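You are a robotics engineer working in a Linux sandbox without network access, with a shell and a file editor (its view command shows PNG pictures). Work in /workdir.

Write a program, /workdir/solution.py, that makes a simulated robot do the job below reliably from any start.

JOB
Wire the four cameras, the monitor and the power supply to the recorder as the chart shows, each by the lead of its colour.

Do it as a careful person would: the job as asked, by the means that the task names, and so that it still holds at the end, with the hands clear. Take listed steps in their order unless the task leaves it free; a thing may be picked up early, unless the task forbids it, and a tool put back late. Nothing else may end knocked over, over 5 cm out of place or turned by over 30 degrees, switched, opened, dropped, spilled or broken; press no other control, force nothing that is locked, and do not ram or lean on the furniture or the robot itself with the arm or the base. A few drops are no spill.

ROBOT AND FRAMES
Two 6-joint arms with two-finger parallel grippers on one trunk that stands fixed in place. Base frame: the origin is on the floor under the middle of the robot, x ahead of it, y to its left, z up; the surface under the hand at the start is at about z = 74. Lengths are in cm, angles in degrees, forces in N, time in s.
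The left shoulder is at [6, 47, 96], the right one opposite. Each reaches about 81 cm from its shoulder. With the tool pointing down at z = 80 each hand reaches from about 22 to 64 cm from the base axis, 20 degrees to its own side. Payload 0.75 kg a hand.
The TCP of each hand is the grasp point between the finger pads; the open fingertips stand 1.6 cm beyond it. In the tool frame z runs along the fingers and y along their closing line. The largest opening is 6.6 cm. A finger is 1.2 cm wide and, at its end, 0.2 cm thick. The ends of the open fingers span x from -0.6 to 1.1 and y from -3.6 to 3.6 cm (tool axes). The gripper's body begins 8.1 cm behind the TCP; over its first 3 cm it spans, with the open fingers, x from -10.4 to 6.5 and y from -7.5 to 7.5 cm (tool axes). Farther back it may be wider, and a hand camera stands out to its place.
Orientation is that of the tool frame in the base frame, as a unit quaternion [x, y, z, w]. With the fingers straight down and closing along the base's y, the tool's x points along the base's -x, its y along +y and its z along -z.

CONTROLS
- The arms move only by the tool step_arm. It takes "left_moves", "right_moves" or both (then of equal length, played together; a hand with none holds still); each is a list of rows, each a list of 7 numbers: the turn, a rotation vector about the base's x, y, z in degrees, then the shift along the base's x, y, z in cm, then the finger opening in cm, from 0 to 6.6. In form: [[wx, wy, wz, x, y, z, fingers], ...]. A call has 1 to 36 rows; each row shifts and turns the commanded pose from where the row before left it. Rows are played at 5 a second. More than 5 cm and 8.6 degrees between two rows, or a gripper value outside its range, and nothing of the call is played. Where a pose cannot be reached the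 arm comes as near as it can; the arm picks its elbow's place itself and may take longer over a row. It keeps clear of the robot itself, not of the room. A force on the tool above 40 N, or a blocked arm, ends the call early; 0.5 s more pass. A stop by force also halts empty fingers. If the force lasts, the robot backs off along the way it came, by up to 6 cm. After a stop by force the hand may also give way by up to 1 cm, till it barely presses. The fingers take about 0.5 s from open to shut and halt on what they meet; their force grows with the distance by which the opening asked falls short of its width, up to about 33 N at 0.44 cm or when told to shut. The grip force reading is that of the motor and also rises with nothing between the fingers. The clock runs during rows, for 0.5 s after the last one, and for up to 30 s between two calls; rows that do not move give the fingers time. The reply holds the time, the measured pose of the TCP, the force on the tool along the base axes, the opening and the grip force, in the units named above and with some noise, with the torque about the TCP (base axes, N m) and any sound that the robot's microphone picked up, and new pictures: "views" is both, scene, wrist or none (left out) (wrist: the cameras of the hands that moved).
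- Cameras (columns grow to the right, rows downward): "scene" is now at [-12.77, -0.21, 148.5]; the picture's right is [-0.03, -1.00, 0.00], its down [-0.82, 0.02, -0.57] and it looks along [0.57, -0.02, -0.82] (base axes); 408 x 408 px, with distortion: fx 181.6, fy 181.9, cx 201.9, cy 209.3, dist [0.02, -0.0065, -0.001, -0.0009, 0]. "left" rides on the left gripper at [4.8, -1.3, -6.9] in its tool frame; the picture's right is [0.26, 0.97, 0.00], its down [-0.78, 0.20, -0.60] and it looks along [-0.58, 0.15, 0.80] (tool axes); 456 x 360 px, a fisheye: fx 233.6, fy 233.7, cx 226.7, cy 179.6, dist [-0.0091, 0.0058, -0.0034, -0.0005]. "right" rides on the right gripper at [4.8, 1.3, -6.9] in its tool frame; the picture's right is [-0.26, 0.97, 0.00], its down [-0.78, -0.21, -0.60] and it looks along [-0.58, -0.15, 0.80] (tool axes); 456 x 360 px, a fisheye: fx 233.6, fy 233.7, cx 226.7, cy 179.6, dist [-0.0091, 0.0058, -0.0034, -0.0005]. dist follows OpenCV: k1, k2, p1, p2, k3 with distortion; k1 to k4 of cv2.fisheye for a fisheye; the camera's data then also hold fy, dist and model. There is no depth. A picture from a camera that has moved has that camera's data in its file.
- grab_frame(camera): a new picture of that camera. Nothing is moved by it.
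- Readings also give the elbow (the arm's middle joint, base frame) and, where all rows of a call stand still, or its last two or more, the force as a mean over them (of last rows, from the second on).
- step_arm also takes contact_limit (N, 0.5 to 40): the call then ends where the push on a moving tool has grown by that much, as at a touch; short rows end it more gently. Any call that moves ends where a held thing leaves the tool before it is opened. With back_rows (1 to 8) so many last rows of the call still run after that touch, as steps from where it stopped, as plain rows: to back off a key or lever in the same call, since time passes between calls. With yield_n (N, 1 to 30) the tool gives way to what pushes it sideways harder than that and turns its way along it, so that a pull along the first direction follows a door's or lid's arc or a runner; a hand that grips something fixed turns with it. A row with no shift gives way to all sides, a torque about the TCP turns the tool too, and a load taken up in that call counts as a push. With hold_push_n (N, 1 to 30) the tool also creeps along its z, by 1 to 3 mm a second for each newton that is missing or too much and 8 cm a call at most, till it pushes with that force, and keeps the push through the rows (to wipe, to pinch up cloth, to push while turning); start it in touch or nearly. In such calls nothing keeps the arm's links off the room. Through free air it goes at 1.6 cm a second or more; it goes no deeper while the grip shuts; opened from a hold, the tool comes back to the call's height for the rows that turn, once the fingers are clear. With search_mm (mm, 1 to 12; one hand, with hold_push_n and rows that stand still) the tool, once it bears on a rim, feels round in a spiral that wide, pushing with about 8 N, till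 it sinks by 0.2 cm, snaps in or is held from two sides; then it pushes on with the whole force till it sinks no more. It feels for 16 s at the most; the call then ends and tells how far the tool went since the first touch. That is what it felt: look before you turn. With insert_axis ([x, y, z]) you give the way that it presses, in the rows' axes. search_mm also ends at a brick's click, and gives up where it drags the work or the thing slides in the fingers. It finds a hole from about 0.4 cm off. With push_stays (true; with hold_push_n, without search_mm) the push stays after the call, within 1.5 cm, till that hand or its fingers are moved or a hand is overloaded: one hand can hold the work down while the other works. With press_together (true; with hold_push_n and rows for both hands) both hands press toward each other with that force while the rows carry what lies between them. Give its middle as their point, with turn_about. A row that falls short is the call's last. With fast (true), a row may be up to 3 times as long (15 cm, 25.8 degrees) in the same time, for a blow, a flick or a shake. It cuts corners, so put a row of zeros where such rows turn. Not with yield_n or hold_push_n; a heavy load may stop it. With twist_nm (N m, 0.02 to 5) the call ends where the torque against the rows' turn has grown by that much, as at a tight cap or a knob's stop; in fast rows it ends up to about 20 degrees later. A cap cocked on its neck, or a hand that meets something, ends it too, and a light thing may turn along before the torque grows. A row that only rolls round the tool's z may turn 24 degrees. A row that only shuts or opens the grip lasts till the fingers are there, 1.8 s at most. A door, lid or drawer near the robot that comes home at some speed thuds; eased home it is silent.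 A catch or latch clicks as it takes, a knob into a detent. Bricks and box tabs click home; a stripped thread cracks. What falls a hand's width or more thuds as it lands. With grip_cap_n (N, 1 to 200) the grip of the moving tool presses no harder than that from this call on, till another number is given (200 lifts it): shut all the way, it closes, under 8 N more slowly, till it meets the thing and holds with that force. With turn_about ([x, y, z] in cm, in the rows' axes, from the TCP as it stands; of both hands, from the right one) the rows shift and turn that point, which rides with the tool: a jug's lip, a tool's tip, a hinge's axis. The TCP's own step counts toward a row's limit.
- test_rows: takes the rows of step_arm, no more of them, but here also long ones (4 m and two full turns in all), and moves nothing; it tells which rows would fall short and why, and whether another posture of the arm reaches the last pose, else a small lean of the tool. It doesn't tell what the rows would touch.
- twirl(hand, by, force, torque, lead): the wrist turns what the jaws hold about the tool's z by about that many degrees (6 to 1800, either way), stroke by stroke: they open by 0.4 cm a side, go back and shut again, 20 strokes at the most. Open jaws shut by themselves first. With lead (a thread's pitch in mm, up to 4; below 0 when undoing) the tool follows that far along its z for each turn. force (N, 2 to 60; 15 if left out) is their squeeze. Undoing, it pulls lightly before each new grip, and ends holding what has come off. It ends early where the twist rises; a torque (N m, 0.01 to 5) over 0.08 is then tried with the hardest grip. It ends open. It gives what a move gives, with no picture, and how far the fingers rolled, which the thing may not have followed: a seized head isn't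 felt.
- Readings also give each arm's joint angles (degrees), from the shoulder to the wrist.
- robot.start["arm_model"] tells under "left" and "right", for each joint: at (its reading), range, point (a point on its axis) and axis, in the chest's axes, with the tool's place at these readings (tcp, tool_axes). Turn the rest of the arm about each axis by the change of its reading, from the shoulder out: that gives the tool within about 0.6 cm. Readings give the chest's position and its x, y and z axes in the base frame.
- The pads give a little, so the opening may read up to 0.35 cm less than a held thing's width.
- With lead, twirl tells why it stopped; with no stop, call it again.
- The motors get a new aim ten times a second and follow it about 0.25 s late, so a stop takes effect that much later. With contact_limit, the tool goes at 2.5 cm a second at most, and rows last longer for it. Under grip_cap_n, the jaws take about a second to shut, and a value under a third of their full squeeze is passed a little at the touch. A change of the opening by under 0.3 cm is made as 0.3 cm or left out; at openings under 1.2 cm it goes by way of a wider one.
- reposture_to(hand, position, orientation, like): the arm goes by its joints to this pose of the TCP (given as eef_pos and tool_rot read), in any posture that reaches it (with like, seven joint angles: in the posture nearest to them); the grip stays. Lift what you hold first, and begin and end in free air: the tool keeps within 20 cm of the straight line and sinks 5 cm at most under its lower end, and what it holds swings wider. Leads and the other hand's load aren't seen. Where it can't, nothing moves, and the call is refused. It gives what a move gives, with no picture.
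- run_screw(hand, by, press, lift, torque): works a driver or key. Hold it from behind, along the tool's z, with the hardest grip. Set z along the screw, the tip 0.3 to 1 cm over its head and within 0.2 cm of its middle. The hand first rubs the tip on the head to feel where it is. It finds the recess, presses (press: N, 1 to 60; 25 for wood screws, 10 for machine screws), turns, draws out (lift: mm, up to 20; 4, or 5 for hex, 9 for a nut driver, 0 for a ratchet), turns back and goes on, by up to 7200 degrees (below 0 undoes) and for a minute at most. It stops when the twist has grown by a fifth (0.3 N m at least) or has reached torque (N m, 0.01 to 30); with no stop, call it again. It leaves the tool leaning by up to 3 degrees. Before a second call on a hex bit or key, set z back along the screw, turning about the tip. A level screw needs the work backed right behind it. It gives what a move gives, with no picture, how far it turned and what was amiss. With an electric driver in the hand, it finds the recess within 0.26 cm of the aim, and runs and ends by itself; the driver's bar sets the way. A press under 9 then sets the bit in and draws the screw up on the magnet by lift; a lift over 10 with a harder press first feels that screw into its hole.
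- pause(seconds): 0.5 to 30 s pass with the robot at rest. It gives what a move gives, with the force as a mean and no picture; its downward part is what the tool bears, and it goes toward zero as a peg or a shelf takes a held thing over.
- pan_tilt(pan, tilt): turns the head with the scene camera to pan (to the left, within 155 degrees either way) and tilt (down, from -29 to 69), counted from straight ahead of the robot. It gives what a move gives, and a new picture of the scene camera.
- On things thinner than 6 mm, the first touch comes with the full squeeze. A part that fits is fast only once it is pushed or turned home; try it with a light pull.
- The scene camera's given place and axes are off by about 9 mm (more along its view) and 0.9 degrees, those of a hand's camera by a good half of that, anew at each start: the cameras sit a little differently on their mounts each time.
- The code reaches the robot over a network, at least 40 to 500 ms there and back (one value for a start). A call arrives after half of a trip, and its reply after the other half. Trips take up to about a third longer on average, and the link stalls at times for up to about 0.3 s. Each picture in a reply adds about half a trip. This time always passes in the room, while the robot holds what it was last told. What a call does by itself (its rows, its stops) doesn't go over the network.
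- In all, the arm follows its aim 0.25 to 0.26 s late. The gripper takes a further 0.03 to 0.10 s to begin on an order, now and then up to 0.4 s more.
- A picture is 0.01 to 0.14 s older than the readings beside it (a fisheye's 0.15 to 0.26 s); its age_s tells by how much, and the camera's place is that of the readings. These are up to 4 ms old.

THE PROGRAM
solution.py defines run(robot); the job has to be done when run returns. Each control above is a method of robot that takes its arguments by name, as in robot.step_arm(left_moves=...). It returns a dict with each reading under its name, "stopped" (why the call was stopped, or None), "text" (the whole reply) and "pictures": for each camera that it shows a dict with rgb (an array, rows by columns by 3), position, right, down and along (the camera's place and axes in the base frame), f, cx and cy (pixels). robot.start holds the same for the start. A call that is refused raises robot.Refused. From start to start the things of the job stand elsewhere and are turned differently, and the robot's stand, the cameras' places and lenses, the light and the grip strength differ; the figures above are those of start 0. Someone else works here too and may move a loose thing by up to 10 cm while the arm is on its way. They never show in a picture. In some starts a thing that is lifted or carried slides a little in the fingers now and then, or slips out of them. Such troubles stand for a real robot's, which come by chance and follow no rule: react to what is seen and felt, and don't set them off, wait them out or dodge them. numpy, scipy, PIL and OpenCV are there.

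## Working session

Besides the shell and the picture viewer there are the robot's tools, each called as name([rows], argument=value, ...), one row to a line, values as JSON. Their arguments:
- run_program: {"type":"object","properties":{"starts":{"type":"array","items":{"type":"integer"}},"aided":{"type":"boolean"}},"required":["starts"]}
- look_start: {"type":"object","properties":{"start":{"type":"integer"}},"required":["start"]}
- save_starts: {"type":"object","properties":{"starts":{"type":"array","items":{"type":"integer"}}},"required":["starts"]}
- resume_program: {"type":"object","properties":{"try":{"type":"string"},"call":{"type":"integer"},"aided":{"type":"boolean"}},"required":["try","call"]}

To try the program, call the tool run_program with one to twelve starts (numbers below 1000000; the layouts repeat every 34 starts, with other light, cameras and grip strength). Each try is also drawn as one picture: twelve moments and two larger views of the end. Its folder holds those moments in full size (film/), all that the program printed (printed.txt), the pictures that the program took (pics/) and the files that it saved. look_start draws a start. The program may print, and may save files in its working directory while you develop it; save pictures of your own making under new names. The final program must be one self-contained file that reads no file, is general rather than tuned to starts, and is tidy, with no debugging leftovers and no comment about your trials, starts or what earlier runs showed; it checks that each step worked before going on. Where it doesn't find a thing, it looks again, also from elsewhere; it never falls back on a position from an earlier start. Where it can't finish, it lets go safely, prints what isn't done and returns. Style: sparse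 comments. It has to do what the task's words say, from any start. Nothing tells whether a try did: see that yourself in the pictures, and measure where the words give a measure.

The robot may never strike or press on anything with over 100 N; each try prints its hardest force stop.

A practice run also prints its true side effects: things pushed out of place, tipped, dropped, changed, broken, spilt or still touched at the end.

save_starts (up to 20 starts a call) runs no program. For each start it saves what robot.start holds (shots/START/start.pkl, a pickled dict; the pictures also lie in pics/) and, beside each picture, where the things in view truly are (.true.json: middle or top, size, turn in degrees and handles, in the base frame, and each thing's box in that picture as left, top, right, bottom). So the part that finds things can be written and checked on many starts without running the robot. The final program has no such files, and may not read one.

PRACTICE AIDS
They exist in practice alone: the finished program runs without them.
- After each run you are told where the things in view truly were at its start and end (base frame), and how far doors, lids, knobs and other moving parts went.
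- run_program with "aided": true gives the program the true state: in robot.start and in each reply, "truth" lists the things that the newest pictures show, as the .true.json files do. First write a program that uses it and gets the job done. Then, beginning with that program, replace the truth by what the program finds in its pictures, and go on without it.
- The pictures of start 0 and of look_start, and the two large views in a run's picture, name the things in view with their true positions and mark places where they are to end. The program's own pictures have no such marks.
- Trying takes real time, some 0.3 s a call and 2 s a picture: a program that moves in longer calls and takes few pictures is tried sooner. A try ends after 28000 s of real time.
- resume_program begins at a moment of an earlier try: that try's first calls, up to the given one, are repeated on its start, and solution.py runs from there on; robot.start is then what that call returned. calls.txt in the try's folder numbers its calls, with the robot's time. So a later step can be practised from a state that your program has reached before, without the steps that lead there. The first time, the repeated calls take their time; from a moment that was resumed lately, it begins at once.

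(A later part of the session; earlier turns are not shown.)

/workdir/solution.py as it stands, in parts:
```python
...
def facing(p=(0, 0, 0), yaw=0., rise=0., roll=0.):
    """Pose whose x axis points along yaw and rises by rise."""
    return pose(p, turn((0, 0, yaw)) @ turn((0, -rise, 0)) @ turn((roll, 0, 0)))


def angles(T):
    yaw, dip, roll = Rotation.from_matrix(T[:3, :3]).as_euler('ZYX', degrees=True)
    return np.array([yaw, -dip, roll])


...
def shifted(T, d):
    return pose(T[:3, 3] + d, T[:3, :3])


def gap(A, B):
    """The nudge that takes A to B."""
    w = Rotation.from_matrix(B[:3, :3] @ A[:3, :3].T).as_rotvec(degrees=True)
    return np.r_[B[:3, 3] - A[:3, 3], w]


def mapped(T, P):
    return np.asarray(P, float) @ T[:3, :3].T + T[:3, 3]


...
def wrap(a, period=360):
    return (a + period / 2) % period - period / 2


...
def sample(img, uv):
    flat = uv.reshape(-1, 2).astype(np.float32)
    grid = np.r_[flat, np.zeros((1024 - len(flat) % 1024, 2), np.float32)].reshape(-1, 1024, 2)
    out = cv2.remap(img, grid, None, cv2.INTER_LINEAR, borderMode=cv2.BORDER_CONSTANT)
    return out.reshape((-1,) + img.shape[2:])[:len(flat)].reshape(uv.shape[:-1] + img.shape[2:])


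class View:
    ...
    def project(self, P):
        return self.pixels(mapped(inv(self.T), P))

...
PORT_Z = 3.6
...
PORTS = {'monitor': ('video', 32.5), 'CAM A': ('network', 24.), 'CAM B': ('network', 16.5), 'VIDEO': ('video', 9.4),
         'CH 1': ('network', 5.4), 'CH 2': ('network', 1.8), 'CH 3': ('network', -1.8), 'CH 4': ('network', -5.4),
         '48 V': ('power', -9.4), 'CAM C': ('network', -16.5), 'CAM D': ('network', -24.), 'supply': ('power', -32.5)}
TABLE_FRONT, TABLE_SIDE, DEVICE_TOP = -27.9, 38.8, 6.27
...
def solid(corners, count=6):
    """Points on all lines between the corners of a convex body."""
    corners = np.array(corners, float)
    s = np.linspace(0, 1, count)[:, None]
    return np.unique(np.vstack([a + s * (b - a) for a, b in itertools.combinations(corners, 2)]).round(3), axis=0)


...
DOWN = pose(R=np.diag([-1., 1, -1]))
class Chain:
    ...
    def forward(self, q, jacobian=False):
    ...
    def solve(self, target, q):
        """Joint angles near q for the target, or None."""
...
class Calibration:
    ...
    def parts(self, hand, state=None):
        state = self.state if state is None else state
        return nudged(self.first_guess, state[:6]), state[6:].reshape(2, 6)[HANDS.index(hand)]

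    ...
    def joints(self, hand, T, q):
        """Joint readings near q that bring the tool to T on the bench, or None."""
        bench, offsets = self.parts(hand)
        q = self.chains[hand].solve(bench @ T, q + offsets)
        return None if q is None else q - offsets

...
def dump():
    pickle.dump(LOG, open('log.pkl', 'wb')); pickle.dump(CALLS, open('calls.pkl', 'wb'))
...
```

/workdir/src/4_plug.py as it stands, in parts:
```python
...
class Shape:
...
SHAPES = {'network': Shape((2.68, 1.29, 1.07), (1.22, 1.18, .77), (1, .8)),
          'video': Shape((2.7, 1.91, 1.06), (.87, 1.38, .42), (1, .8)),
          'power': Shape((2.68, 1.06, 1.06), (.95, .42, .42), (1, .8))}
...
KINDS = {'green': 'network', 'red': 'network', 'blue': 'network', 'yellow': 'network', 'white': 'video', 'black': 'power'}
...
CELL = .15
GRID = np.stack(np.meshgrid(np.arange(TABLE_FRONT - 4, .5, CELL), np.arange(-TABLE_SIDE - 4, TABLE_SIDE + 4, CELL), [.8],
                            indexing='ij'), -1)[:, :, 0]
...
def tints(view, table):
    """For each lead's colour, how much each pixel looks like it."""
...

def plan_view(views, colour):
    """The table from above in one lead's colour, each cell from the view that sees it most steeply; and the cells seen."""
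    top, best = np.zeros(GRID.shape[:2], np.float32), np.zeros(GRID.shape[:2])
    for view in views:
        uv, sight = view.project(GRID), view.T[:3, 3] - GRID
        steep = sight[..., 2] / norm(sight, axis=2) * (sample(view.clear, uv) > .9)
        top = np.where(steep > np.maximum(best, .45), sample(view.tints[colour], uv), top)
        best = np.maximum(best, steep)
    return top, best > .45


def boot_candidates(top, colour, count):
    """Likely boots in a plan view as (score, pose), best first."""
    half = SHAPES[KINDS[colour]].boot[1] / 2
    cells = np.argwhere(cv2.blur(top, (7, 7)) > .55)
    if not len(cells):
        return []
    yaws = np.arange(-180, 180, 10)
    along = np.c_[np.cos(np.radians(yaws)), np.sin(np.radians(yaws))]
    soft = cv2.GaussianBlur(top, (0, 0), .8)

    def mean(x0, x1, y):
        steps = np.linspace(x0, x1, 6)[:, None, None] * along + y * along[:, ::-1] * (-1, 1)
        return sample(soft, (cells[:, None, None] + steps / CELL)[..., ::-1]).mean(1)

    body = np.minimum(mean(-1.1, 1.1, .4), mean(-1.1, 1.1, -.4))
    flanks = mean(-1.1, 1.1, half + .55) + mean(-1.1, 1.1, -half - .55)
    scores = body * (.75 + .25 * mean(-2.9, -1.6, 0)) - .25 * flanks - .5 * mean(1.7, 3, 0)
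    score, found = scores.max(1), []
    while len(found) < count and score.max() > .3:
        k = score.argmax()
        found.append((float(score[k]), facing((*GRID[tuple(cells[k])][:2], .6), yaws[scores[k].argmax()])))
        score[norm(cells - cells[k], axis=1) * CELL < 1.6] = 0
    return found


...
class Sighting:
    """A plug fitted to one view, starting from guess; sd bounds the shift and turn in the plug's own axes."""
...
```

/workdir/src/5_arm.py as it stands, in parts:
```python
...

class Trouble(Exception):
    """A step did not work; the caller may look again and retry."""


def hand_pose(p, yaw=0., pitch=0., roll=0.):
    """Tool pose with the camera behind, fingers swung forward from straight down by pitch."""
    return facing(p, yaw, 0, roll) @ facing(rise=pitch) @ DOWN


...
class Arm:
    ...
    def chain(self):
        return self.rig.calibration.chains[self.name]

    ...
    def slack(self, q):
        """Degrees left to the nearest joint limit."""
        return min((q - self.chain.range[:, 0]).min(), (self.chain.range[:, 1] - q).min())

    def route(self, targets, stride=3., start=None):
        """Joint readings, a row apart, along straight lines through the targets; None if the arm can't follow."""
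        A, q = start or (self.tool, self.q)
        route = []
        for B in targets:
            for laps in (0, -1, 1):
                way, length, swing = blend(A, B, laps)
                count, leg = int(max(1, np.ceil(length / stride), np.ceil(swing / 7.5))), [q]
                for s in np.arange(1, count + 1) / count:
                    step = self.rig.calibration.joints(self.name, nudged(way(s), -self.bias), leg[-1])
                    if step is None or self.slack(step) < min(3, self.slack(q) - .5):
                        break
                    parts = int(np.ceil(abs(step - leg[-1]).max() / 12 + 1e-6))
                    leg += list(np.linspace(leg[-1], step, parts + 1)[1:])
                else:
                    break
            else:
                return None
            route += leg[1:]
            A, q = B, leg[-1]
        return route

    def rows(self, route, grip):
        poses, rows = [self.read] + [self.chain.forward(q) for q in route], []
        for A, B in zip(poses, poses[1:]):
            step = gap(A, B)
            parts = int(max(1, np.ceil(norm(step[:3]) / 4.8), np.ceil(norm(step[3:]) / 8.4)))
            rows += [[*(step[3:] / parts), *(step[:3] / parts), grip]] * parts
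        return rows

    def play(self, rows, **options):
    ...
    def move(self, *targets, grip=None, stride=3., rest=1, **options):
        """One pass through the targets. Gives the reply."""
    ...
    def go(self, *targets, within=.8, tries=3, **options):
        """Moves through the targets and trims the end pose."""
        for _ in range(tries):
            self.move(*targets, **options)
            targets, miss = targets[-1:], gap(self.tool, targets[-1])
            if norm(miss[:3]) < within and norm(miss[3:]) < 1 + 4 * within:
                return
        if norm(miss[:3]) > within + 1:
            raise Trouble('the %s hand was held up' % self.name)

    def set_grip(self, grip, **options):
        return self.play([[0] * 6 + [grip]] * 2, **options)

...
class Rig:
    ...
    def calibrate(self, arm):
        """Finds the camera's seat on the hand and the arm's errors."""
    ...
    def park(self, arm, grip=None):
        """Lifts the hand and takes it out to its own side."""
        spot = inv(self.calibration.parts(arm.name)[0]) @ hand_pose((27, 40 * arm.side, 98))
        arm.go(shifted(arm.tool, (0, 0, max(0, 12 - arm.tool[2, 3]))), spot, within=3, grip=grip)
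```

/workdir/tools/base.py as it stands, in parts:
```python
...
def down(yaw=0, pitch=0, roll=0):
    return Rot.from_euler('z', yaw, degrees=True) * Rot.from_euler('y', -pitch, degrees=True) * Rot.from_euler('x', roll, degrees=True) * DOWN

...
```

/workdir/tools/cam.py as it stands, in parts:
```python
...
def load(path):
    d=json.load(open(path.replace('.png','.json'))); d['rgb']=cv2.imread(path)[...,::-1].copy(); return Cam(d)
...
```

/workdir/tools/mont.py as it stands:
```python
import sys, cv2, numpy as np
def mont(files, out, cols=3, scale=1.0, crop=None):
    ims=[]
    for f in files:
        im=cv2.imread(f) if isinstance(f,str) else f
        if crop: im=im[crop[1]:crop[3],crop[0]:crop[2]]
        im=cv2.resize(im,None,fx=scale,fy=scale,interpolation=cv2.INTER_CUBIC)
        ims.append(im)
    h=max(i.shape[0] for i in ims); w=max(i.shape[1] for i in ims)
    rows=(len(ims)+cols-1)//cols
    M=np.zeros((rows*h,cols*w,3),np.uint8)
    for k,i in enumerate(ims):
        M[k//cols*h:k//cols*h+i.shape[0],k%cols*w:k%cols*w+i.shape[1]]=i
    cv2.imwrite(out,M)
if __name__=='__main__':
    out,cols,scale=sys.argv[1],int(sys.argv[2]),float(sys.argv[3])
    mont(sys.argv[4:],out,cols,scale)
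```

```bash
cd /workdir && python3 - <<'EOF'
s=open('src/4_plug.py').read()
a=s.index('def plan_view'); b=s.index('def boot_candidates')
s=s[:a]+'''def plan_view(view):
    """The table from above in each lead's colour, and the cells that the view shows."""
    uv, sight = view.project(GRID), view.T[:3, 3] - GRID
    seen = (sight[..., 2] > .5 * norm(sight, axis=2)) & (sample(view.clear, uv) > .9)
    return {colour: sample(tint, uv) * seen for colour, tint in view.tints.items()}, seen


def plan_values(plan, P):
    return sample(plan, ((P[..., :2] - GRID[0, 0, :2]) / CELL)[..., ::-1])


'''+s[b:]
open('src/4_plug.py','w').write(s)
s=open('src/5_arm.py').read()
s=s.replace('''    def route(self, targets''','''    def strain(self, T):
        """How awkward a tool pose is for this arm: 0 if easy, infinite if out of reach."""
        calibration = self.rig.calibration
        base = calibration.parts(self.name)[0] @ T
        out = mapped(base, (0, 0, -WRIST)) - self.chain.points[1]
        swing = -np.degrees(np.arctan2(out[1], out[0]))
        seed = np.array([swing * self.side, 25, 85, 0, 60, wrap(swing + angles(base @ DOWN)[0]) * self.side])
        q = calibration.joints(self.name, T, seed) if norm(out) < 62 else None
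        if q is None or self.slack(q) < 8 or q[2] < 32 or q[4] < 13:
            return np.inf
        return max(0, 80 - q[2]) / 20 + max(0, 25 - q[4]) / 6 + max(0, 20 - self.slack(q)) / 12

    def route(self, targets''')
s=s.replace('''class Trouble(Exception):''','''WRIST = 20


class Trouble(Exception):''')
s=s.replace('''        for _ in range(tries):
            self.move(*targets, **options)
            targets, miss = targets[-1:], gap(self.tool, targets[-1])
            if norm(miss[:3]) < within and norm(miss[3:]) < 1 + 4 * within:
                return
''','''        for _ in range(tries):
            self.move(*targets, **options)
            targets, miss = targets[-1:], gap(self.tool, targets[-1])
            if norm(miss[:3]) < within and norm(miss[3:]) < 1 + 4 * within:
                return
''')
open('src/5_arm.py','w').write(s)
EOF
cat > src/6_plan.py <<'EOF'


# ---------------------------------------------------------------- planning grasps

DEVICES = [((0, -36, -1), (40, 36, DEVICE_TOP)), ((8.5, -27.5, 0), (40, -13, 12.7)), ((8.5, 13, 0), (40, 27.5, 12.7))]
BODY = solid(list(itertools.product((-10.4, 6.5), (-7.5, 7.5), (-8.1, -11.1))), 4)
WEDGE = np.vstack([np.linspace(tip, root, 24) for tip, root in
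                   (((.88, .25, 1.53), (2.9, 4.25, -8.1)), ((-.09, .25, 1.53), (-3.5, 4.25, -8.1)))])
PITCHES = (12, 20, 28, 35)


def finger_points(opening):
    P = WEDGE + (0, opening / 2, 0)
    return np.vstack([P, P * (1, -1, 1)])


def port_pose(port, back=0.):
    """Pose of a plug whose tip is that far before the port."""
    kind, y = PORTS[port]
    return pose((-SHAPES[kind].reach - back, y, PORT_Z))


class Grasp:
    """A way to take a thing that lies at G: lean tips the hand sideways, flip turns it about, slide moves it to the tip."""

    def __init__(self, arm, opening, pitch, lean=0, flip=0, slide=0.):
        self.arm, self.opening, self.pitch, self.lean, self.flip, self.slide = arm, opening, pitch, lean, flip, slide
        self.kind = (arm.name, pitch, lean, flip)

    def tool(self, G):
        T = G @ facing((self.slide, 0, 0), roll=self.lean) @ hand_pose((0, 0, 0), self.flip, self.pitch) @ pose((-.4, 0, -1.53))
        lowest = mapped(T, finger_points(self.opening))[:, 2].min()
        return shifted(T, (0, 0, max(G[2, 3] - .42, .15) - lowest))

    def clearance(self, G, seated):
        """Least distance of the hand from the devices and the seated plugs, and of its body from the leads on the table."""
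        T = self.tool(G)
        body = mapped(T, BODY)
        P = np.vstack([mapped(T, finger_points(self.opening)), body])
        blocks = DEVICES + [((-4, PORTS[p][1] - .9, 0), (0, PORTS[p][1] + .9, PORT_Z + .6)) for p in seated]
        return min(body[:, 2].min() - 1.8, *(np.maximum(low - P, P - high).max(1).min() for low, high in blocks))

    def hindrance(self, G, width, clutter):
        """How much of other leads lies where the fingers come down."""
        x, y = np.meshgrid(np.linspace(-.8, .7, 7) + self.slide, np.linspace(width / 2 + .15, self.opening / 2 + .2, 3))
        sides = [np.stack([x, y * side, 0 * x], -1) for side in (1, -1)]
        return sum(float(plan_values(clutter, mapped(G, P)).mean()) for P in sides)


def levelled(T):
    """A loose plug's pose without its roll, and flat on the table unless it plainly lies on something."""
    yaw, rise, _ = angles(T)
    if T[2, 3] < .85 and abs(rise) < 8:
        return facing((*T[:2, 3], .57), yaw)
    return facing((*T[:2, 3], max(T[2, 3], .57)), yaw, rise)
EOF
cat > src/7_job.py <<'EOF'


# ---------------------------------------------------------------- the job

WIRING = {'green': ('CAM B', 'CH 1'), 'red': ('CAM A', 'CH 2'), 'blue': ('CAM D', 'CH 3'), 'yellow': ('CAM C', 'CH 4'),
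          'black': ('supply', '48 V'), 'white': ('monitor', 'VIDEO')}
CORD = 40
STIFFNESS = np.array([2.8, 2.8, 3.2, .7, .8, .7])
FRICTION = np.array([.25, 2, 1.2, .12, .28, .08])
PUSHES = (12, 18, 24, 30, 36, 42)


class Held:
    """A plug in a hand; H is its pose in the tool's frame."""

    def __init__(self, grasp, colour, G):
        self.arm, self.colour, self.shape = grasp.arm, colour, SHAPES[KINDS[colour]]
        H = inv(self.arm.tool) @ G @ facing(roll=grasp.lean)
        self.H, self.width = shifted(H, (0, -H[1, 3], 0)), self.arm.width

    @property
    def pose(self):
        return self.arm.tool @ self.H

    def check(self):
        if self.arm.width < self.width - .3:
            raise Trouble('the %s plug slipped out' % self.colour)

    def carry(self, *targets, **options):
        self.arm.move(*(T @ inv(self.H) for T in targets), **options)
        self.check()

    def refit(self):
        """Looks how the plug sits in the fingers now."""
        view = self.arm.look()
        for sd in ((.2, .1, .2, 2, 5, 2), (.5, .15, .4, 5, 14, 4)):
            seen = Sighting(view, self.colour, self.pose, sd)
            if seen.score > .65:
                self.H = inv(self.arm.tool) @ seen.T
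                return True
        return False

    def depth(self, port):
        return self.pose[0, 3] - port_pose(port)[0, 3]

    def press(self, force):
        """One short, firm push along the ports' axis. The joints are soft, so their give is added to the aim."""
        arm = self.arm
        T, J = arm.chain.forward(arm.q, True)
        axis = arm.rig.calibration.parts(arm.name)[0][:3, 0]
        lever = T[:3, :3] @ self.H[:3, 3] / 100
        torques = J[:3].T @ (force * axis) * 1.8 / np.pi + J[3:].T @ np.cross(lever, force * axis)
        ahead = np.linalg.solve(J, np.r_[axis, 0, 0, 0])
        give = (torques + FRICTION * np.clip(2 * ahead, -1, 1)) / STIFFNESS
        route = [arm.q + .3 * ahead + share * give for share in (.5, 1, 1, 1, .5, 0, 0, 0)]
        return arm.play(arm.rows(route, 0))


class Job:
    def __init__(self, rig, wiring):
        self.rig, self.wiring = rig, wiring
        self.seated, self.active, self.failed = set(), None, []
        self.plans = {colour: np.zeros(GRID.shape[:2], np.float32) for colour in wiring}
        self.expected, self.port_strains = {}, {}

    def use(self, arm):
        """Only one hand is over the table at a time."""
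        if self.active not in (None, arm):
            self.rig.park(self.active)
        self.active = arm

    def arm_for(self, y):
        return self.rig.arms[int(mapped(self.rig.calibration.parts('left')[0], (0, y, 0))[1] < 0)]

    # ---- finding plugs

    def survey(self, x, y, arm=None):
        """Looks down on the table near x, y and brings the plans up to date."""
        x, y = np.clip(x - 3, -20, -10), np.clip(y, -26, 26)
        over = lambda arm, shift: hand_pose((x, y + arm.side * shift, 17), 0, -10)
        options = [(arm.strain(over(arm, shift)) + shift / 5 + (arm is not self.active), i, shift)
                   for i, arm in enumerate(self.rig.arms) for shift in (0, 5, 10, 15)]
        _, i, shift = min(options)
        arm = self.rig.arms[i]
        self.use(arm)
        arm.go(over(arm, shift), grip=6.6, within=2.5, rest=2)
        plans, seen = plan_view(arm.look())
        for colour, plan in self.plans.items():
            plan[seen] = plans[colour][seen]
        return seen

    def loose_plugs(self, colour):
        plan = self.plans[colour] * (GRID[..., 0] < -.3)
        return [G for score, G in boot_candidates(plan, colour, 4) if score > .55]

    def find(self, colour, port):
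        """The loose plug that suits the port best, freshly seen."""
        side = np.sign(PORTS[port][1])
        if set(self.wiring[colour]) & self.seated:
            fitness = lambda G: 0
        else:
            fitness = lambda G: side * (G[1, 3] + 10 * G[1, 0])
        known = self.loose_plugs(colour)
        spot = self.expected.pop(colour, max(known, key=fitness)[:2, 3] if known else (-14, 20 * side))
        for x, y in (spot, (-17, 22 * side), (-7, 10 * side), (-17, -22 * side), (-7, -10 * side), (-7, 26), (-7, -26), (-20, 0)):
            seen = self.survey(x, y).astype(np.float32)
            found = [G for G in self.loose_plugs(colour) if plan_values(seen, G[:3, 3]) > .5 and fitness(G) >= 0]
            if found:
                return max(found, key=fitness)
        raise Trouble('no loose %s plug is in sight' % colour)

    def clutter(self, colour):
        return np.max([plan for c, plan in self.plans.items() if c != colour], 0) * (GRID[..., 0] < -.8)

    # ---- choosing how to take one

    def port_strain(self, arm, pitch, port):
        key = (arm.name, pitch, port)
        if key not in self.port_strains:
            poses = [Grasp(arm, 0, pitch).tool(port_pose(port, back)) for back in (-1, 5)]
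            self.port_strains[key] = max(map(arm.strain, poses))
        return self.port_strains[key]

    def cost(self, grasp, G, margin=.4):
        if grasp.clearance(G, self.seated) < margin:
            return np.inf
        T = grasp.tool(G)
        strain = max(grasp.arm.strain(T), grasp.arm.strain(shifted(T, (0, 0, 6))))
        return strain / 2 + abs(grasp.lean) / 10 + 2 * self.failed.count(grasp.kind)

    def fitted(self, colour, G, arm, pitch, leans, flip=0):
        """The most upright grasp of that kind that is clear of the devices, with its cost."""
        width, clutter, away = SHAPES[KINDS[colour]].boot[1], self.clutter(colour), np.sign(G[1, 0]) or 1
        options = [Grasp(arm, width + gape, pitch, -away * lean, flip, slide)
                   for lean in leans for gape in (1.3, .8) for slide in ((-.3,) if pitch < 15 else (0, -.4, .25))]
        options = [g for g in options if g.clearance(G, self.seated) >= .4]
        if not options:
            return np.inf, None
        extra = lambda g: 6 * g.hindrance(G, width, clutter) + abs(g.slide) - .3 * (g.opening - width - 1.3)
        grasp = min(options, key=lambda g: extra(g) + abs(g.lean) / 10 + 2 * self.failed.count(g.kind))
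        return self.cost(grasp, G) + extra(grasp), grasp

    def direct(self, colour, G, port):
        """The best grasp with which the plug can go straight to the port, with its cost."""
        options = [(np.inf, None)]
        for arm, pitch in itertools.product(self.rig.arms, PITCHES):
            strain = self.port_strain(arm, pitch, port)
            if strain < 2.3:
                cost, grasp = self.fitted(colour, G, arm, pitch, (0, 6, 12))
                options.append((cost + 2 * strain + abs(pitch - 28) / 20, grasp))
        return min(options, key=lambda option: option[0])

    def detour(self, colour, G, port):
        """A grasp and a free spot to which the plug can be moved so that a direct grasp takes it from there."""
        options = [self.fitted(colour, G, arm, pitch, (0, 8, 16, 24, 30), flip)
                   for arm, pitch, flip in itertools.product(self.rig.arms, (5, 20, 35), (0, 180))]
        options = sorted(((cost + grasp.flip / 180 + abs(grasp.pitch - 20) / 30, grasp) for cost, grasp in options if cost < np.inf),
                         key=lambda option: option[0])
        clutter, yaw = cv2.blur(self.clutter(colour), (25, 25)), angles(G)[0]
        anchors = [port_pose(p)[:3, 3] for p in self.wiring[colour] if p in self.seated]
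        spots = [facing((x, y, .57), np.clip(yaw, -100, 100) * share)
                 for x in range(-21, -7, 2) for y in range(-30, 31, 3) for share in (1, .7)]
        spots = [S for S in spots if norm(S[:2, 3] - G[:2, 3]) > 4 and all(norm(S[:3, 3] - a) < CORD for a in anchors)]
        spots.sort(key=lambda S: norm(S[:2, 3] - G[:2, 3]) + abs(angles(S)[0] - yaw) / 6 + 40 * plan_values(clutter, S[:3, 3]))
        takers = [Grasp(arm, 3, pitch) for arm, pitch in itertools.product(self.rig.arms, PITCHES)
                  if self.port_strain(arm, pitch, port) < 2.3]
        for S in spots:
            if any(g.clearance(S, self.seated) > 1.5 and g.arm.strain(g.tool(S)) < .8 for g in takers):
                for _, grasp in options:
                    if self.cost(Grasp(grasp.arm, grasp.opening, grasp.pitch, 0, grasp.flip), S) < np.inf:
                        return grasp, S
        raise Trouble('no hand can get at the %s plug' % colour)

    # ---- handling

    def pick(self, colour, G, grasp):
        arm, width = grasp.arm, SHAPES[KINDS[colour]].boot[1]
        self.use(arm)
        via = [shifted(grasp.tool(G), (0, 0, 9))]
        for height, sd in ((5, (.5, .5, .3, 8, 6, 8)), (1.8, (.3, .3, .2, 6, 5, 4))):
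            arm.go(*via, shifted(grasp.tool(G), (0, 0, height)), grip=max(grasp.opening, width + 1.6 * (not grasp.lean)), rest=2, within=.6)
            seen, via = Sighting(arm.look(), colour, G, sd), []
            if seen.score < .5:
                self.plans[colour][norm(GRID - G[:3, 3], axis=2) < 2] = 0
                raise Trouble('the %s plug is not where it seemed to be' % colour)
            G = levelled(seen.T)
        if grasp.clearance(G, self.seated) < -.1:
            raise Trouble('the %s plug lies too near the devices' % colour)
        if abs(arm.grip - grasp.opening) > .35:
            arm.set_grip(grasp.opening)
        arm.go(grasp.tool(G), stride=.6, within=.17, tries=2)
        arm.set_grip(0)
        if abs(arm.width - width) > .14:
            raise Trouble('the grip on the %s plug is %.2f cm wide' % (colour, arm.width))
        others = [P[:2, 3] for P in self.loose_plugs(colour) if norm(P[:2, 3] - G[:2, 3]) > 10]
        self.plans[colour][:] = 0
        return Held(grasp, colour, G), others

    def lift(self, held):
        """A pose above the plug, a little towards its cord and clear of the devices."""
        T = held.pose @ pose((-1, 0, 0))
        return pose((min(T[0, 3], max(T[0, 3] - 2, -6)), T[1, 3], 6.5), T[:3, :3])

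    def lay(self, held, spot, *via):
        held.carry(*via, shifted(spot, (0, 0, 5)), shifted(spot, (0, 0, .3)), stride=2)
        self.expected[held.colour] = spot[:2, 3]
        self.let_go(held.arm, held.width + 1.5)

    def let_go(self, arm, opening):
        arm.set_grip(opening)
        T = arm.tool
        arm.go(shifted(T, (0, 0, 2.5)), shifted(T, (-2 * (T[0, 3] > -6), 0, max(3, 9 - T[2, 3]))), within=2, stride=2)

    def plug_in(self, held, port):
        arm, full = held.arm, held.shape.tip[0]
        held.carry(self.lift(held), shifted(port_pose(port, 5.5), (0, 0, 3)), port_pose(port, 3), stride=2, rest=2)
        axis = self.rig.calibration.parts(arm.name)[0][:3, 0]
        for attempt in range(3):
            if not held.refit():
                break
            held.carry(port_pose(port, .7), stride=.7, rest=2)
            if not held.refit():
                break
            held.carry(port_pose(port, .2), stride=.3)
            arm.play([[0] * 7] * 3, hold_push_n=3, search_mm=4, insert_axis=axis.tolist())
            held.check()
            if held.depth(port) > full - .95:
                for force in PUSHES:
                    if 'snap' in held.press(force)['text']:
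                        self.let_go(arm, held.width + 1.1)
                        self.seated.add(port)
                        return
                    held.check()
            held.carry(shifted(held.pose, (-1.5, 0, 0)), port_pose(port, 2), stride=.7, rest=2)
        self.lay(held, facing((-13, PORTS[port][1] * .9, .57)), shifted(port_pose(port, 5.5), (0, 0, 3)))
        raise Trouble('the %s plug does not go into %s' % (held.colour, port))

    def advance(self, colour, port):
        """Takes one plug to the port, or at least to a better place."""
        G = self.find(colour, port)
        cost, grasp = self.direct(colour, G, port)
        spot = None
        if cost > 9:
            grasp, spot = self.detour(colour, G, port)
        self.failed.append(grasp.kind)
        held, others = self.pick(colour, G, grasp)
        self.failed.pop()
        if spot is not None:
            return self.lay(held, spot, self.lift(held))
        self.plug_in(held, port)
        for other in others[:1]:
            way = other - port_pose(port, 4)[:2, 3]
            self.expected[colour] = other - way * max(0, 1 - (CORD - 2) / norm(way))

    def wire(self, colour):
        for port in self.wiring[colour]:
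            self.failed = []
            for _ in range(6):
                if port in self.seated:
                    break
                try:
                    self.advance(colour, port)
                except Trouble as trouble:
                    print('retrying:', trouble)
                    if self.active.tool[2, 3] < 9:
                        self.let_go(self.active, max(self.active.width + 1, 2.4) if self.active.width < 5 else 6.6)

    def run(self):
        for arm in self.rig.arms[::-1]:
            self.rig.park(arm)
        for arm in self.rig.arms:
            self.use(arm)
            self.rig.calibrate(arm)
            self.survey(-12, 20 * arm.side)
        nearness = lambda colour: max((G[0, 3] for G in self.loose_plugs(colour)), default=-30)
        for colour in sorted(self.wiring, key=nearness, reverse=True):
            self.wire(colour)
        self.rig.park(self.active)


def run(robot):
    Job(Rig(robot), WIRING).run()
EOF
cat > tools/dbg.py <<'EOF'


import pickle, time, traceback
np.set_printoptions(precision=2, suppress=True, linewidth=190)
LOG = []; CALLS = []; TXT = []; SPY = None
def say(*a): TXT.append('%3d %4.0f ' % (SPY.n, SPY.last.get('t', 0)) + ' '.join(str(x) for x in a))
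class Spy:
    def __init__(s, robot): s.r = robot; s.start = robot.start; s.Refused = robot.Refused; s.n = 0; s.last = robot.start; s.truth = robot.start.get('truth'); CALLS.append(('start', {}, robot.start))
    def __getattr__(s, name):
        def call(**kw):
            rep = getattr(s.r, name)(**kw); s.n += 1; s.last = rep
            CALLS.append((name, kw, {k: v for k, v in rep.items() if k != 'pictures'}))
            t = [l for l in rep['text'].split('\n') if l.startswith(('heard', 'the right tool', 'the left tool'))]
            if rep.get('stopped') or t: say('   .', ' | '.join(t), (rep.get('stopped') or '')[:110])
            if rep.get('truth'): s.truth = rep['truth']
            return rep
        return call
def f6(T): return np.r_[T[:3, 3], angles(T)]
def fmt(x):
    if isinstance(x, np.ndarray) and x.shape == (4, 4): return '[%.2f %.2f %.2f | %.0f %.0f %.0f]' % tuple(f6(x))
    if isinstance(x, Grasp): return '<%s p%d l%d f%d s%.1f o%.1f>' % (x.arm.name, x.pitch, x.lean, x.flip, x.slide, x.opening)
    if isinstance(x, Held): return 'held %.2f' % x.width
    if isinstance(x, (tuple, list)): return '(' + ' '.join(map(fmt, x)) + ')'
    if isinstance(x, np.ndarray) and x.size > 8: return '..'
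    if isinstance(x, float): return '%.2f' % x
    if isinstance(x, Arm): return x.name
    return str(x)
def trace(cls, name, after=None):
    f = getattr(cls, name)
    def g(s, *a, **k):
        try: r = f(s, *a, **k)
        except Trouble as e:
            if not getattr(e, 'said', 0): say('!!', name, fmt(a), e); e.said = 1
            raise
        say(name, fmt(a), '->', after(s, r, *a) if after else fmt(r)); return r
    setattr(cls, name, g)
_look = Arm.look
def look(s, view=None):
    v = _look(s, view); d = {k: x for k, x in v.__dict__.items() if k != 'tints'}; d['rgb'] = d['rgb'].astype(np.uint8); d['clear'] = d['clear'].astype(np.uint8); d['table'] = s.table
    v.no = len(LOG); LOG.append(dict(view=d, n=SPY.n, hand=s.name, fits=[], q=s.q, read=s.read, width=s.width, mount=s.mount, truth=SPY.truth, bench=s.rig.calibration.parts('left')[0]))
    say('  view', v.no, s.name, fmt(s.tool @ DOWN), 'edges', v.edges, 'bias', s.bias); return v
Arm.look = look
_init = Sighting.__init__
def init(s, view, colour, guess, sd, *a, **k):
    _init(s, view, colour, guess, sd, *a, **k); LOG[view.no]['fits'].append((colour, guess, sd, s.T, s.score))
    tr = ''
    c = [t for t in (SPY.truth or []) if colour in t['name'] and 'plug' in t['name']]
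    if c:
        B = inv(LOG[-1]['bench']); t = min(c, key=lambda t: norm(mapped(B, t['centre']) - s.T[:3, 3])); tr = 'true %s %d %d' % (mapped(B, t['centre']).round(1), wrap(t['yaw'] + 90), t['tilt'] - 90)
    say('    fit', colour, fmt(s.T), 'score %.2f (m %.2f f %.2f s %.2f sur %.0f)' % (s.score, s.match, s.filled, s.spilt, s.surprise), tr)
Sighting.__init__ = init
for _n in ('find', 'direct', 'detour', 'pick', 'lay', 'plug_in', 'tug', 'roll_over', 'is_seated'):
    if hasattr(Job, _n): trace(Job, _n)
trace(Job, 'survey', lambda s, r, *a: '')
trace(Held, 'press', lambda s, r, *a: 'x %.2f F %s q %s' % (s.pose[0, 3] + s.shape.reach, s.arm.force, s.arm.q.round()))
_depth = Held.depth
def depth(s, port):
    d = _depth(s, port); say('depth %.2f' % d, 'tip', (mapped(s.pose, (s.shape.reach, 0, 0)) - (0, PORTS[port][1], PORT_Z))[1:]); return d
Held.depth = depth
_print = print
def print(*a): say('PRINT', *a)
_job = Job.__init__
def jobinit(s, *a, **k):
    global JOB; JOB = s; _job(s, *a, **k)
Job.__init__ = jobinit
_run = run
def run(robot):
    global SPY; SPY = Spy(robot); t0 = time.process_time()
    try: _run(SPY)
    except Exception: say(traceback.format_exc()); _print(traceback.format_exc()[-400:])
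    finally:
        _print('seated', len(JOB.seated), 'missing', sorted(set(PORTS) - set(JOB.seated)), 'troubles', sum('!!' in l for l in TXT), 'cpu %.0f' % (time.process_time() - t0))
        pickle.dump(LOG, open('log.pkl', 'wb')); pickle.dump(CALLS, open('calls.pkl', 'wb')); open('trace.txt', 'w').write('\n'.join(TXT) + '\n')
EOF
cat > build.sh <<'EOF'
#!/bin/sh
cd /workdir; if [ "$1" = final ]; then cat src/[1-9]*.py > solution.py; else cat src/[1-9]*.py tools/dbg.py $1 > solution.py; fi; python3 -m py_compile solution.py
EOF
chmod +x build.sh; ./build.sh
cat > /tmp/t2.py <<'EOF'
exec(open('/workdir/tools/lib.py').read())
LAY=pickle.load(open('tools/layouts.pkl','rb'))
class R: pass
def mkjob(st):
    r=R(); r.start=pickle.load(open(f'shots/{st}/start.pkl','rb')); Rig.locate_bench=lambda s: pose(LAY[st][0]); return Job(Rig(r),WIRING)
if __name__=='__main__':
  for st in eval(sys.argv[1]):
    job=mkjob(st); out=[]; t0=time.time()
    for c,P in LAY[st][1].items():
        P=sorted(P,key=lambda p:-p[1]*np.sign(PORTS[WIRING[c][0]][1]))
        for k,(p,port) in enumerate(zip(P,WIRING[c])):
            xy=np.array(p[:2])
            if k:
                way=xy-port_pose(WIRING[c][0],4)[:2,3]; xy=xy-way*max(0,1-38/norm(way))
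            G=facing((*xy,.57),p[3]); cost,g=job.direct(c,G,port)
            if cost<9: out.append('%s %s%d/%d %.1f'%(port,g.arm.name[0],g.pitch,g.lean,cost))
            else:
                try: g,S=job.detour(c,G,port); out.append('%s DETOUR %s%d/%d/%d (%.0f,%.0f,%.0f)>(%.0f,%.0f,%.0f)'%(port,g.arm.name[0],g.pitch,g.lean,g.flip,*xy,p[3],*S[:2,3],angles(S)[0]))
                except Trouble: out.append('%s NONE %s'%(port,xy))
    print(st,LAY[st][0][:2].round(),'%.0fs'%(time.time()-t0),' | '.join(out))
EOF
python3 /tmp/t2.py '(0,3,7,16,21,31,33)'
```

```text
0 [50. -7.] 1s CAM B l28/0 0.2 | CH 1 r35/0 3.3 | monitor l20/0 0.4 | VIDEO l35/0 2.8 | CAM A l28/0 0.0 | CH 2 NONE [ -1.41 -13.65] | CAM D DETOUR r20/24/0 (-2,-34,-79)>(-9,-30,-79) | CH 3 r28/0 0.4 | supply r12/0 1.1 | 48 V r28/-12 1.4
3 [50.  3.] 0s CAM B l28/0 0.3 | CH 1 l35/0 1.1 | monitor l12/0 1.1 | VIDEO l28/0 0.0 | CAM A l20/0 0.7 | CH 2 l35/0 1.5 | CAM D r28/0 0.1 | CH 3 l35/0 3.7 | supply r12/0 1.1 | 48 V r35/0 1.2
7 [45. -1.] 1s CAM B l28/0 0.4 | CH 1 l35/0 1.3 | monitor l12/0 1.1 | VIDEO l28/0 0.0 | CAM A l20/0 0.4 | CH 2 DETOUR r20/24/0 (-2,-11,-80)>(-9,-12,-80) | CAM D r20/0 0.9 | CH 3 r35/0 1.1 | supply NONE [ -1.3 -29.4] | 48 V r28/-6 0.7
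16 [50. -7.] 1s CAM B l12/0 2.9 | CH 1 r35/0 2.9 | monitor l20/0 0.6 | VIDEO l35/0 2.6 | CAM A l28/0 0.0 | CH 2 r35/0 1.0 | CAM D r12/0 1.1 | CH 3 r35/0 0.8 | supply NONE [ -1.2 -32.1] | 48 V r28/-6 1.0
21 [50.  4.] 1s CAM B l28/0 0.3 | CH 1 DETOUR r20/0/0 (-18,-20,-80)>(-17,-12,-80) | monitor l12/0 1.1 | VIDEO l20/0 0.4 | CAM A l20/0 1.1 | CH 2 l35/0 2.0 | CAM D r28/0 0.3 | CH 3 l35/0 3.1 | supply NONE [ -0.6 -35.2] | 48 V DETOUR l5/-16/0 (-2,5,92)>(-11,0,92)
31 [50. 13.] 1s CAM B l12/0 1.1 | CH 1 l28/0 0.0 | monitor l12/0 1.4 | VIDEO l20/0 0.4 | CAM A l12/0 1.1 | CH 2 l28/0 0.0 | CAM D NONE [ -1.3 -30.3] | CH 3 l20/-12 1.7 | supply DETOUR r20/8/180 (-4,-20,-96)>(-11,-24,-96) | 48 V l28/-6 3.1
33 [45. 14.] 0s CAM B l12/0 1.1 | CH 1 l28/0 0.3 | monitor l12/0 3.0 | VIDEO l20/6 1.0 | CAM A l12/0 2.4 | CH 2 l28/0 0.3 | CAM D r20/0 0.4 | CH 3 l20/0 0.8 | supply r28/0 -0.0 | 48 V l28/-6 0.8
```

```bash
cd /workdir && python3 - <<'EOF'
s=open('src/6_plan.py').read()
s=s.replace('''    def __init__(self, arm, opening, pitch, lean=0, flip=0, slide=0.):
        self.arm, self.opening, self.pitch, self.lean, self.flip, self.slide = arm, opening, pitch, lean, flip, slide
''','''    def __init__(self, arm, pitch, lean=0, flip=0, slide=0., width=1.3, gape=1.3):
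        self.arm, self.pitch, self.lean, self.flip, self.slide = arm, pitch, lean, flip, slide
        self.width, self.opening = width, width + gape
''')
s=s.replace('''        lowest = mapped(T, finger_points(self.opening))[:, 2].min()
        return shifted(T, (0, 0, max(G[2, 3] - .42, .15) - lowest))''','''        lowest = mapped(T, finger_points(self.width))[:, 2].min()
        return shifted(T, (0, 0, max(G[2, 3] - .42 - abs(self.lean) / 150, 0) - lowest))''')
s=s.replace('def hindrance(self, G, width, clutter)','def hindrance(self, G, clutter)').replace('np.linspace(width / 2 + .15','np.linspace(self.width / 2 + .15')
open('src/6_plan.py','w').write(s)
s=open('src/7_job.py').read()
s=s.replace('Grasp(arm, 0, pitch)','Grasp(arm, pitch)').replace('Grasp(arm, width + gape, pitch, -away * lean, flip, slide)','Grasp(arm, pitch, -away * lean, flip, slide, width, gape)')
s=s.replace('g.hindrance(G, width, clutter)','g.hindrance(G, clutter)').replace('Grasp(arm, 3, pitch)','Grasp(arm, pitch)').replace('Grasp(grasp.arm, grasp.opening, grasp.pitch, 0, grasp.flip)','Grasp(grasp.arm, grasp.pitch, 0, grasp.flip)')
s=s.replace("np.sign(G[1, 0]) or 1","-np.sign(G[1, 0]) or 1").replace("-away * lean","away * lean")
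open('src/7_job.py','w').write(s)
EOF
python3 /tmp/t2.py '(0,2,13)'; ./build.sh
```

```text
0 [50. -7.] 2s CAM B l28/0 0.2 | CH 1 r35/0 3.3 | monitor l20/0 0.4 | VIDEO l35/0 2.8 | CAM A l28/0 0.0 | CH 2 NONE [ -1.41 -13.65] | CAM D NONE [ -1.8 -33.9] | CH 3 r28/0 0.4 | supply r12/0 1.1 | 48 V r28/-12 1.4
2 [50. -6.] 0s CAM B l28/0 0.2 | CH 1 r35/0 3.8 | monitor l20/0 0.6 | VIDEO l35/0 2.1 | CAM A l28/0 0.3 | CH 2 r35/0 1.3 | CAM D r12/0 1.1 | CH 3 r35/0 0.9 | supply r12/12 2.5 | 48 V r20/-12 2.3
13 [45.  8.] 0s CAM B l20/0 0.9 | CH 1 l28/0 0.3 | monitor l12/0 2.6 | VIDEO l20/0 0.4 | CAM A l12/0 1.1 | CH 2 l28/0 0.0 | CAM D r28/0 0.0 | CH 3 l28/0 0.0 | supply r20/0 0.7 | 48 V r35/0 2.1
```

run_program(starts=[13,3,27], aided=true)

```text
start 13: the program ran to its end; ended at 1013 s after 533 calls; force stops 16, the hardest at 60 N; side effects: none; picture: runs/015_start13/film.png
truly, at the start (base frame, cm): green network lead middle [22.5, 6.5, 74.3]; green network plug middle [21.4, 28.8, 74.6], turned 3.0 degrees; green network plug middle [23.9, -15.7, 74.6], turned -176.0 degrees; white video lead middle [26.6, 17.3, 74.4]; white video plug middle [27.4, 39.3, 74.6], turned -5.0 degrees; white video plug middle [29.5, -4.4, 74.7], turned -163.0 degrees; red network lead middle [27.3, 6.5, 74.3]; red network plug middle [27.4, 28.7, 74.6], turned 0.0 degrees; red network plug middle [27.1, -15.8, 74.6], turned 180.0 degrees; blue network lead middle [31.7, 5.7, 74.3]; blue network plug middle [32.1, 27.9, 74.6], turned -1.0 degrees; blue network plug middle [31.4, -16.6, 74.6], turned 179.0 degrees; black power lead middle [33.7, -3.7, 74.3]; black power plug middle [33.9, 18.3, 74.6], turned -1.0 degrees; black power plug middle [33.5,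 -25.8, 74.6], turned 179.0 degrees; yellow network lead middle [36.1, 16.0, 74.3]
truly, at the end (base frame, cm): green network lead middle [21.4, 6.4, 74.3]; green network plug middle [21.4, 28.7, 74.6], turned 2.0 degrees; green network plug middle [23.6, -15.6, 74.6], turned -165.0 degrees; white video lead middle [33.2, 29.6, 76.0]; red network lead middle [33.3, 21.2, 75.9]; red network plug middle [43.7, 32.5, 77.8], turned -90.0 degrees; blue network lead middle [28.6, -6.8, 75.3]; blue network plug middle [31.5, 9.2, 75.4], turned -70.0 degrees; black power lead middle [35.8, -8.6, 76.2]; black power plug middle [28.3, 11.3, 74.6], turned 19.0 degrees; yellow network lead middle [32.2, -1.5, 76.0]; speed dome box middle [33.3, 72.3, 72.0], turned -93.0 degrees
seated 8 missing ['48 V', 'CAM B', 'CH 1', 'CH 3'] troubles 31 cpu 32

start 3: the program ran to its end; ended at 30 s after 17 calls; force stops 0; side effects: none; picture: runs/015_start3/film.png
truly, at the start (base frame, cm): green network lead middle [25.1, 1.9, 74.3]; green network plug middle [24.7, 24.2, 74.6], turned 1.0 degrees; green network plug middle [25.4, -20.3, 74.6], turned -179.0 degrees; white video lead middle [30.8, 10.8, 74.4]; white video plug middle [32.9, 32.7, 74.6], turned -9.0 degrees; white video plug middle [31.1, -11.1, 74.7], turned -172.0 degrees; red network lead middle [31.1, 2.1, 74.3]; red network plug middle [34.5, 24.0, 74.6], turned -13.0 degrees; red network plug middle [29.2, -20.1, 74.6], turned 176.0 degrees; blue network lead middle [35.6, -0.6, 74.4]; blue network plug middle [39.2, 21.3, 74.6], turned -8.0 degrees; blue network plug middle [32.0, -22.5, 74.6], turned 173.0 degrees; black power lead middle [37.6, -5.3, 74.3]; black power plug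 middle [34.5, 16.4, 74.6], turned 11.0 degrees; black power plug middle [40.0, -27.3, 74.6], turned -173.0 degrees; yellow network lead middle [43.1, 11.8, 74.3]
truly, at the end (base frame, cm): green network lead middle [25.1, 1.9, 74.3]; green network plug middle [24.7, 24.2, 74.6], turned 1.0 degrees; green network plug middle [25.4, -20.3, 74.6], turned -179.0 degrees; white video lead middle [30.8, 10.8, 74.4]; white video plug middle [32.9, 32.7, 74.6], turned -9.0 degrees; white video plug middle [31.1, -11.1, 74.7], turned -172.0 degrees; red network lead middle [31.1, 2.1, 74.3]; red network plug middle [34.5, 24.0, 74.6], turned -13.0 degrees; red network plug middle [29.2, -20.1, 74.6], turned 176.0 degrees; blue network lead middle [35.6, -0.6, 74.4]; blue network plug middle [39.2, 21.3, 74.6], turned -8.0 degrees; blue network plug middle [32.0, -22.5, 74.6], turned 173.0 degrees; black power lead middle [37.6, -5.3, 74.3]; black power plug middle [34.5, 16.4, 74.6], turned 11.0 degrees; black power plug middle [40.0, -27.3, 74.6], turned -173.0 degrees; yellow network lead middle [43.1, 11.8, 74.3]
  ~~~~^^^^^
  File "solution.py", line 1101, in run
    Job(Rig(robot), WIRING).run()
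    ~~~~~~~~~~~~~~~~~~~~~~~~~~~^^
  File "solution.py", line 1092, in run
    self.rig.calibrate(arm)
    ~~~~~~~~~~~~~~~~~~^^^^^
  File "solution.py", line 758, in calibrate
    raise Trouble('the %s camera does not make out the bench' % arm.name)
<run_path>.Trouble: the right camera does not make out the bench

seated 0 missing ['48 V', 'CAM A', 'CAM B', 'CAM C', 'CAM D', 'CH 1', 'CH 2', 'CH 3', 'CH 4', 'VIDEO', 'monitor', 'supply'] troubles 0 cpu 4

start 27: the program ran to its end; ended at 761 s after 344 calls; force stops 15, the hardest at 43 N; side effects: none; picture: runs/015_start27/film.png
truly, at the start (base frame, cm): green network lead middle [28.9, -6.6, 74.4]; green network plug middle [26.6, 15.4, 74.6], turned 5.0 degrees; green network plug middle [29.6, -28.7, 74.6], turned 177.0 degrees; white video lead middle [29.0, 5.6, 74.4]; white video plug middle [28.6, 27.6, 74.6], turned 1.0 degrees; white video plug middle [30.8, -16.3, 75.1], turned -169.0 degrees; red network lead middle [32.6, -8.6, 74.3]; red network plug middle [32.7, 13.7, 74.6], turned 0.0 degrees; red network plug middle [32.4, -30.8, 74.6], turned 180.0 degrees; blue network lead middle [37.7, -6.9, 74.3]; blue network plug middle [37.3, 15.4, 74.6], turned 1.0 degrees; blue network plug middle [38.0, -29.1, 74.6], turned -179.0 degrees; black power lead middle [41.3, -17.0, 74.3]; black power plug middle [41.9, 5.1, 74.6], turned -1.0 degrees; black power plug middle [40.9, -39.0, 74.6], turned 179.0 degrees; yellow network lead middle [45.1, 5.5, 74.3]
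truly, at the end (base frame, cm): green network lead middle [37.1, 5.1, 76.0]; green network plug middle [48.6, 10.0, 77.8], turned -91.0 degrees; green network plug middle [48.7, -1.2, 77.8], turned -89.0 degrees; white video lead middle [38.2, 14.5, 76.3]; white video plug middle [48.5, 25.9, 77.8], turned -88.0 degrees; white video plug middle [48.5, 2.9, 77.8], turned -92.0 degrees; red network lead middle [38.7, 4.3, 76.2]; red network plug middle [48.7, 17.4, 77.8], turned -89.0 degrees; red network plug middle [48.7, -4.8, 77.8], turned -88.0 degrees; blue network lead middle [40.0, -16.1, 76.1]; blue network plug middle [48.7, -8.3, 77.8], turned -91.0 degrees; blue network plug middle [48.7, -30.5, 77.8], turned -92.0 degrees; black power lead middle [40.8, -21.5, 76.9]; black power plug middle [39.3, -0.1, 75.0], turned 4.0 degrees; black power plug middle [48.5, -38.9, 77.8], turned -93.0 degrees; yellow network lead middle [39.0, -13.2, 77.1]
seated 11 missing ['48 V'] troubles 11 cpu 29
```

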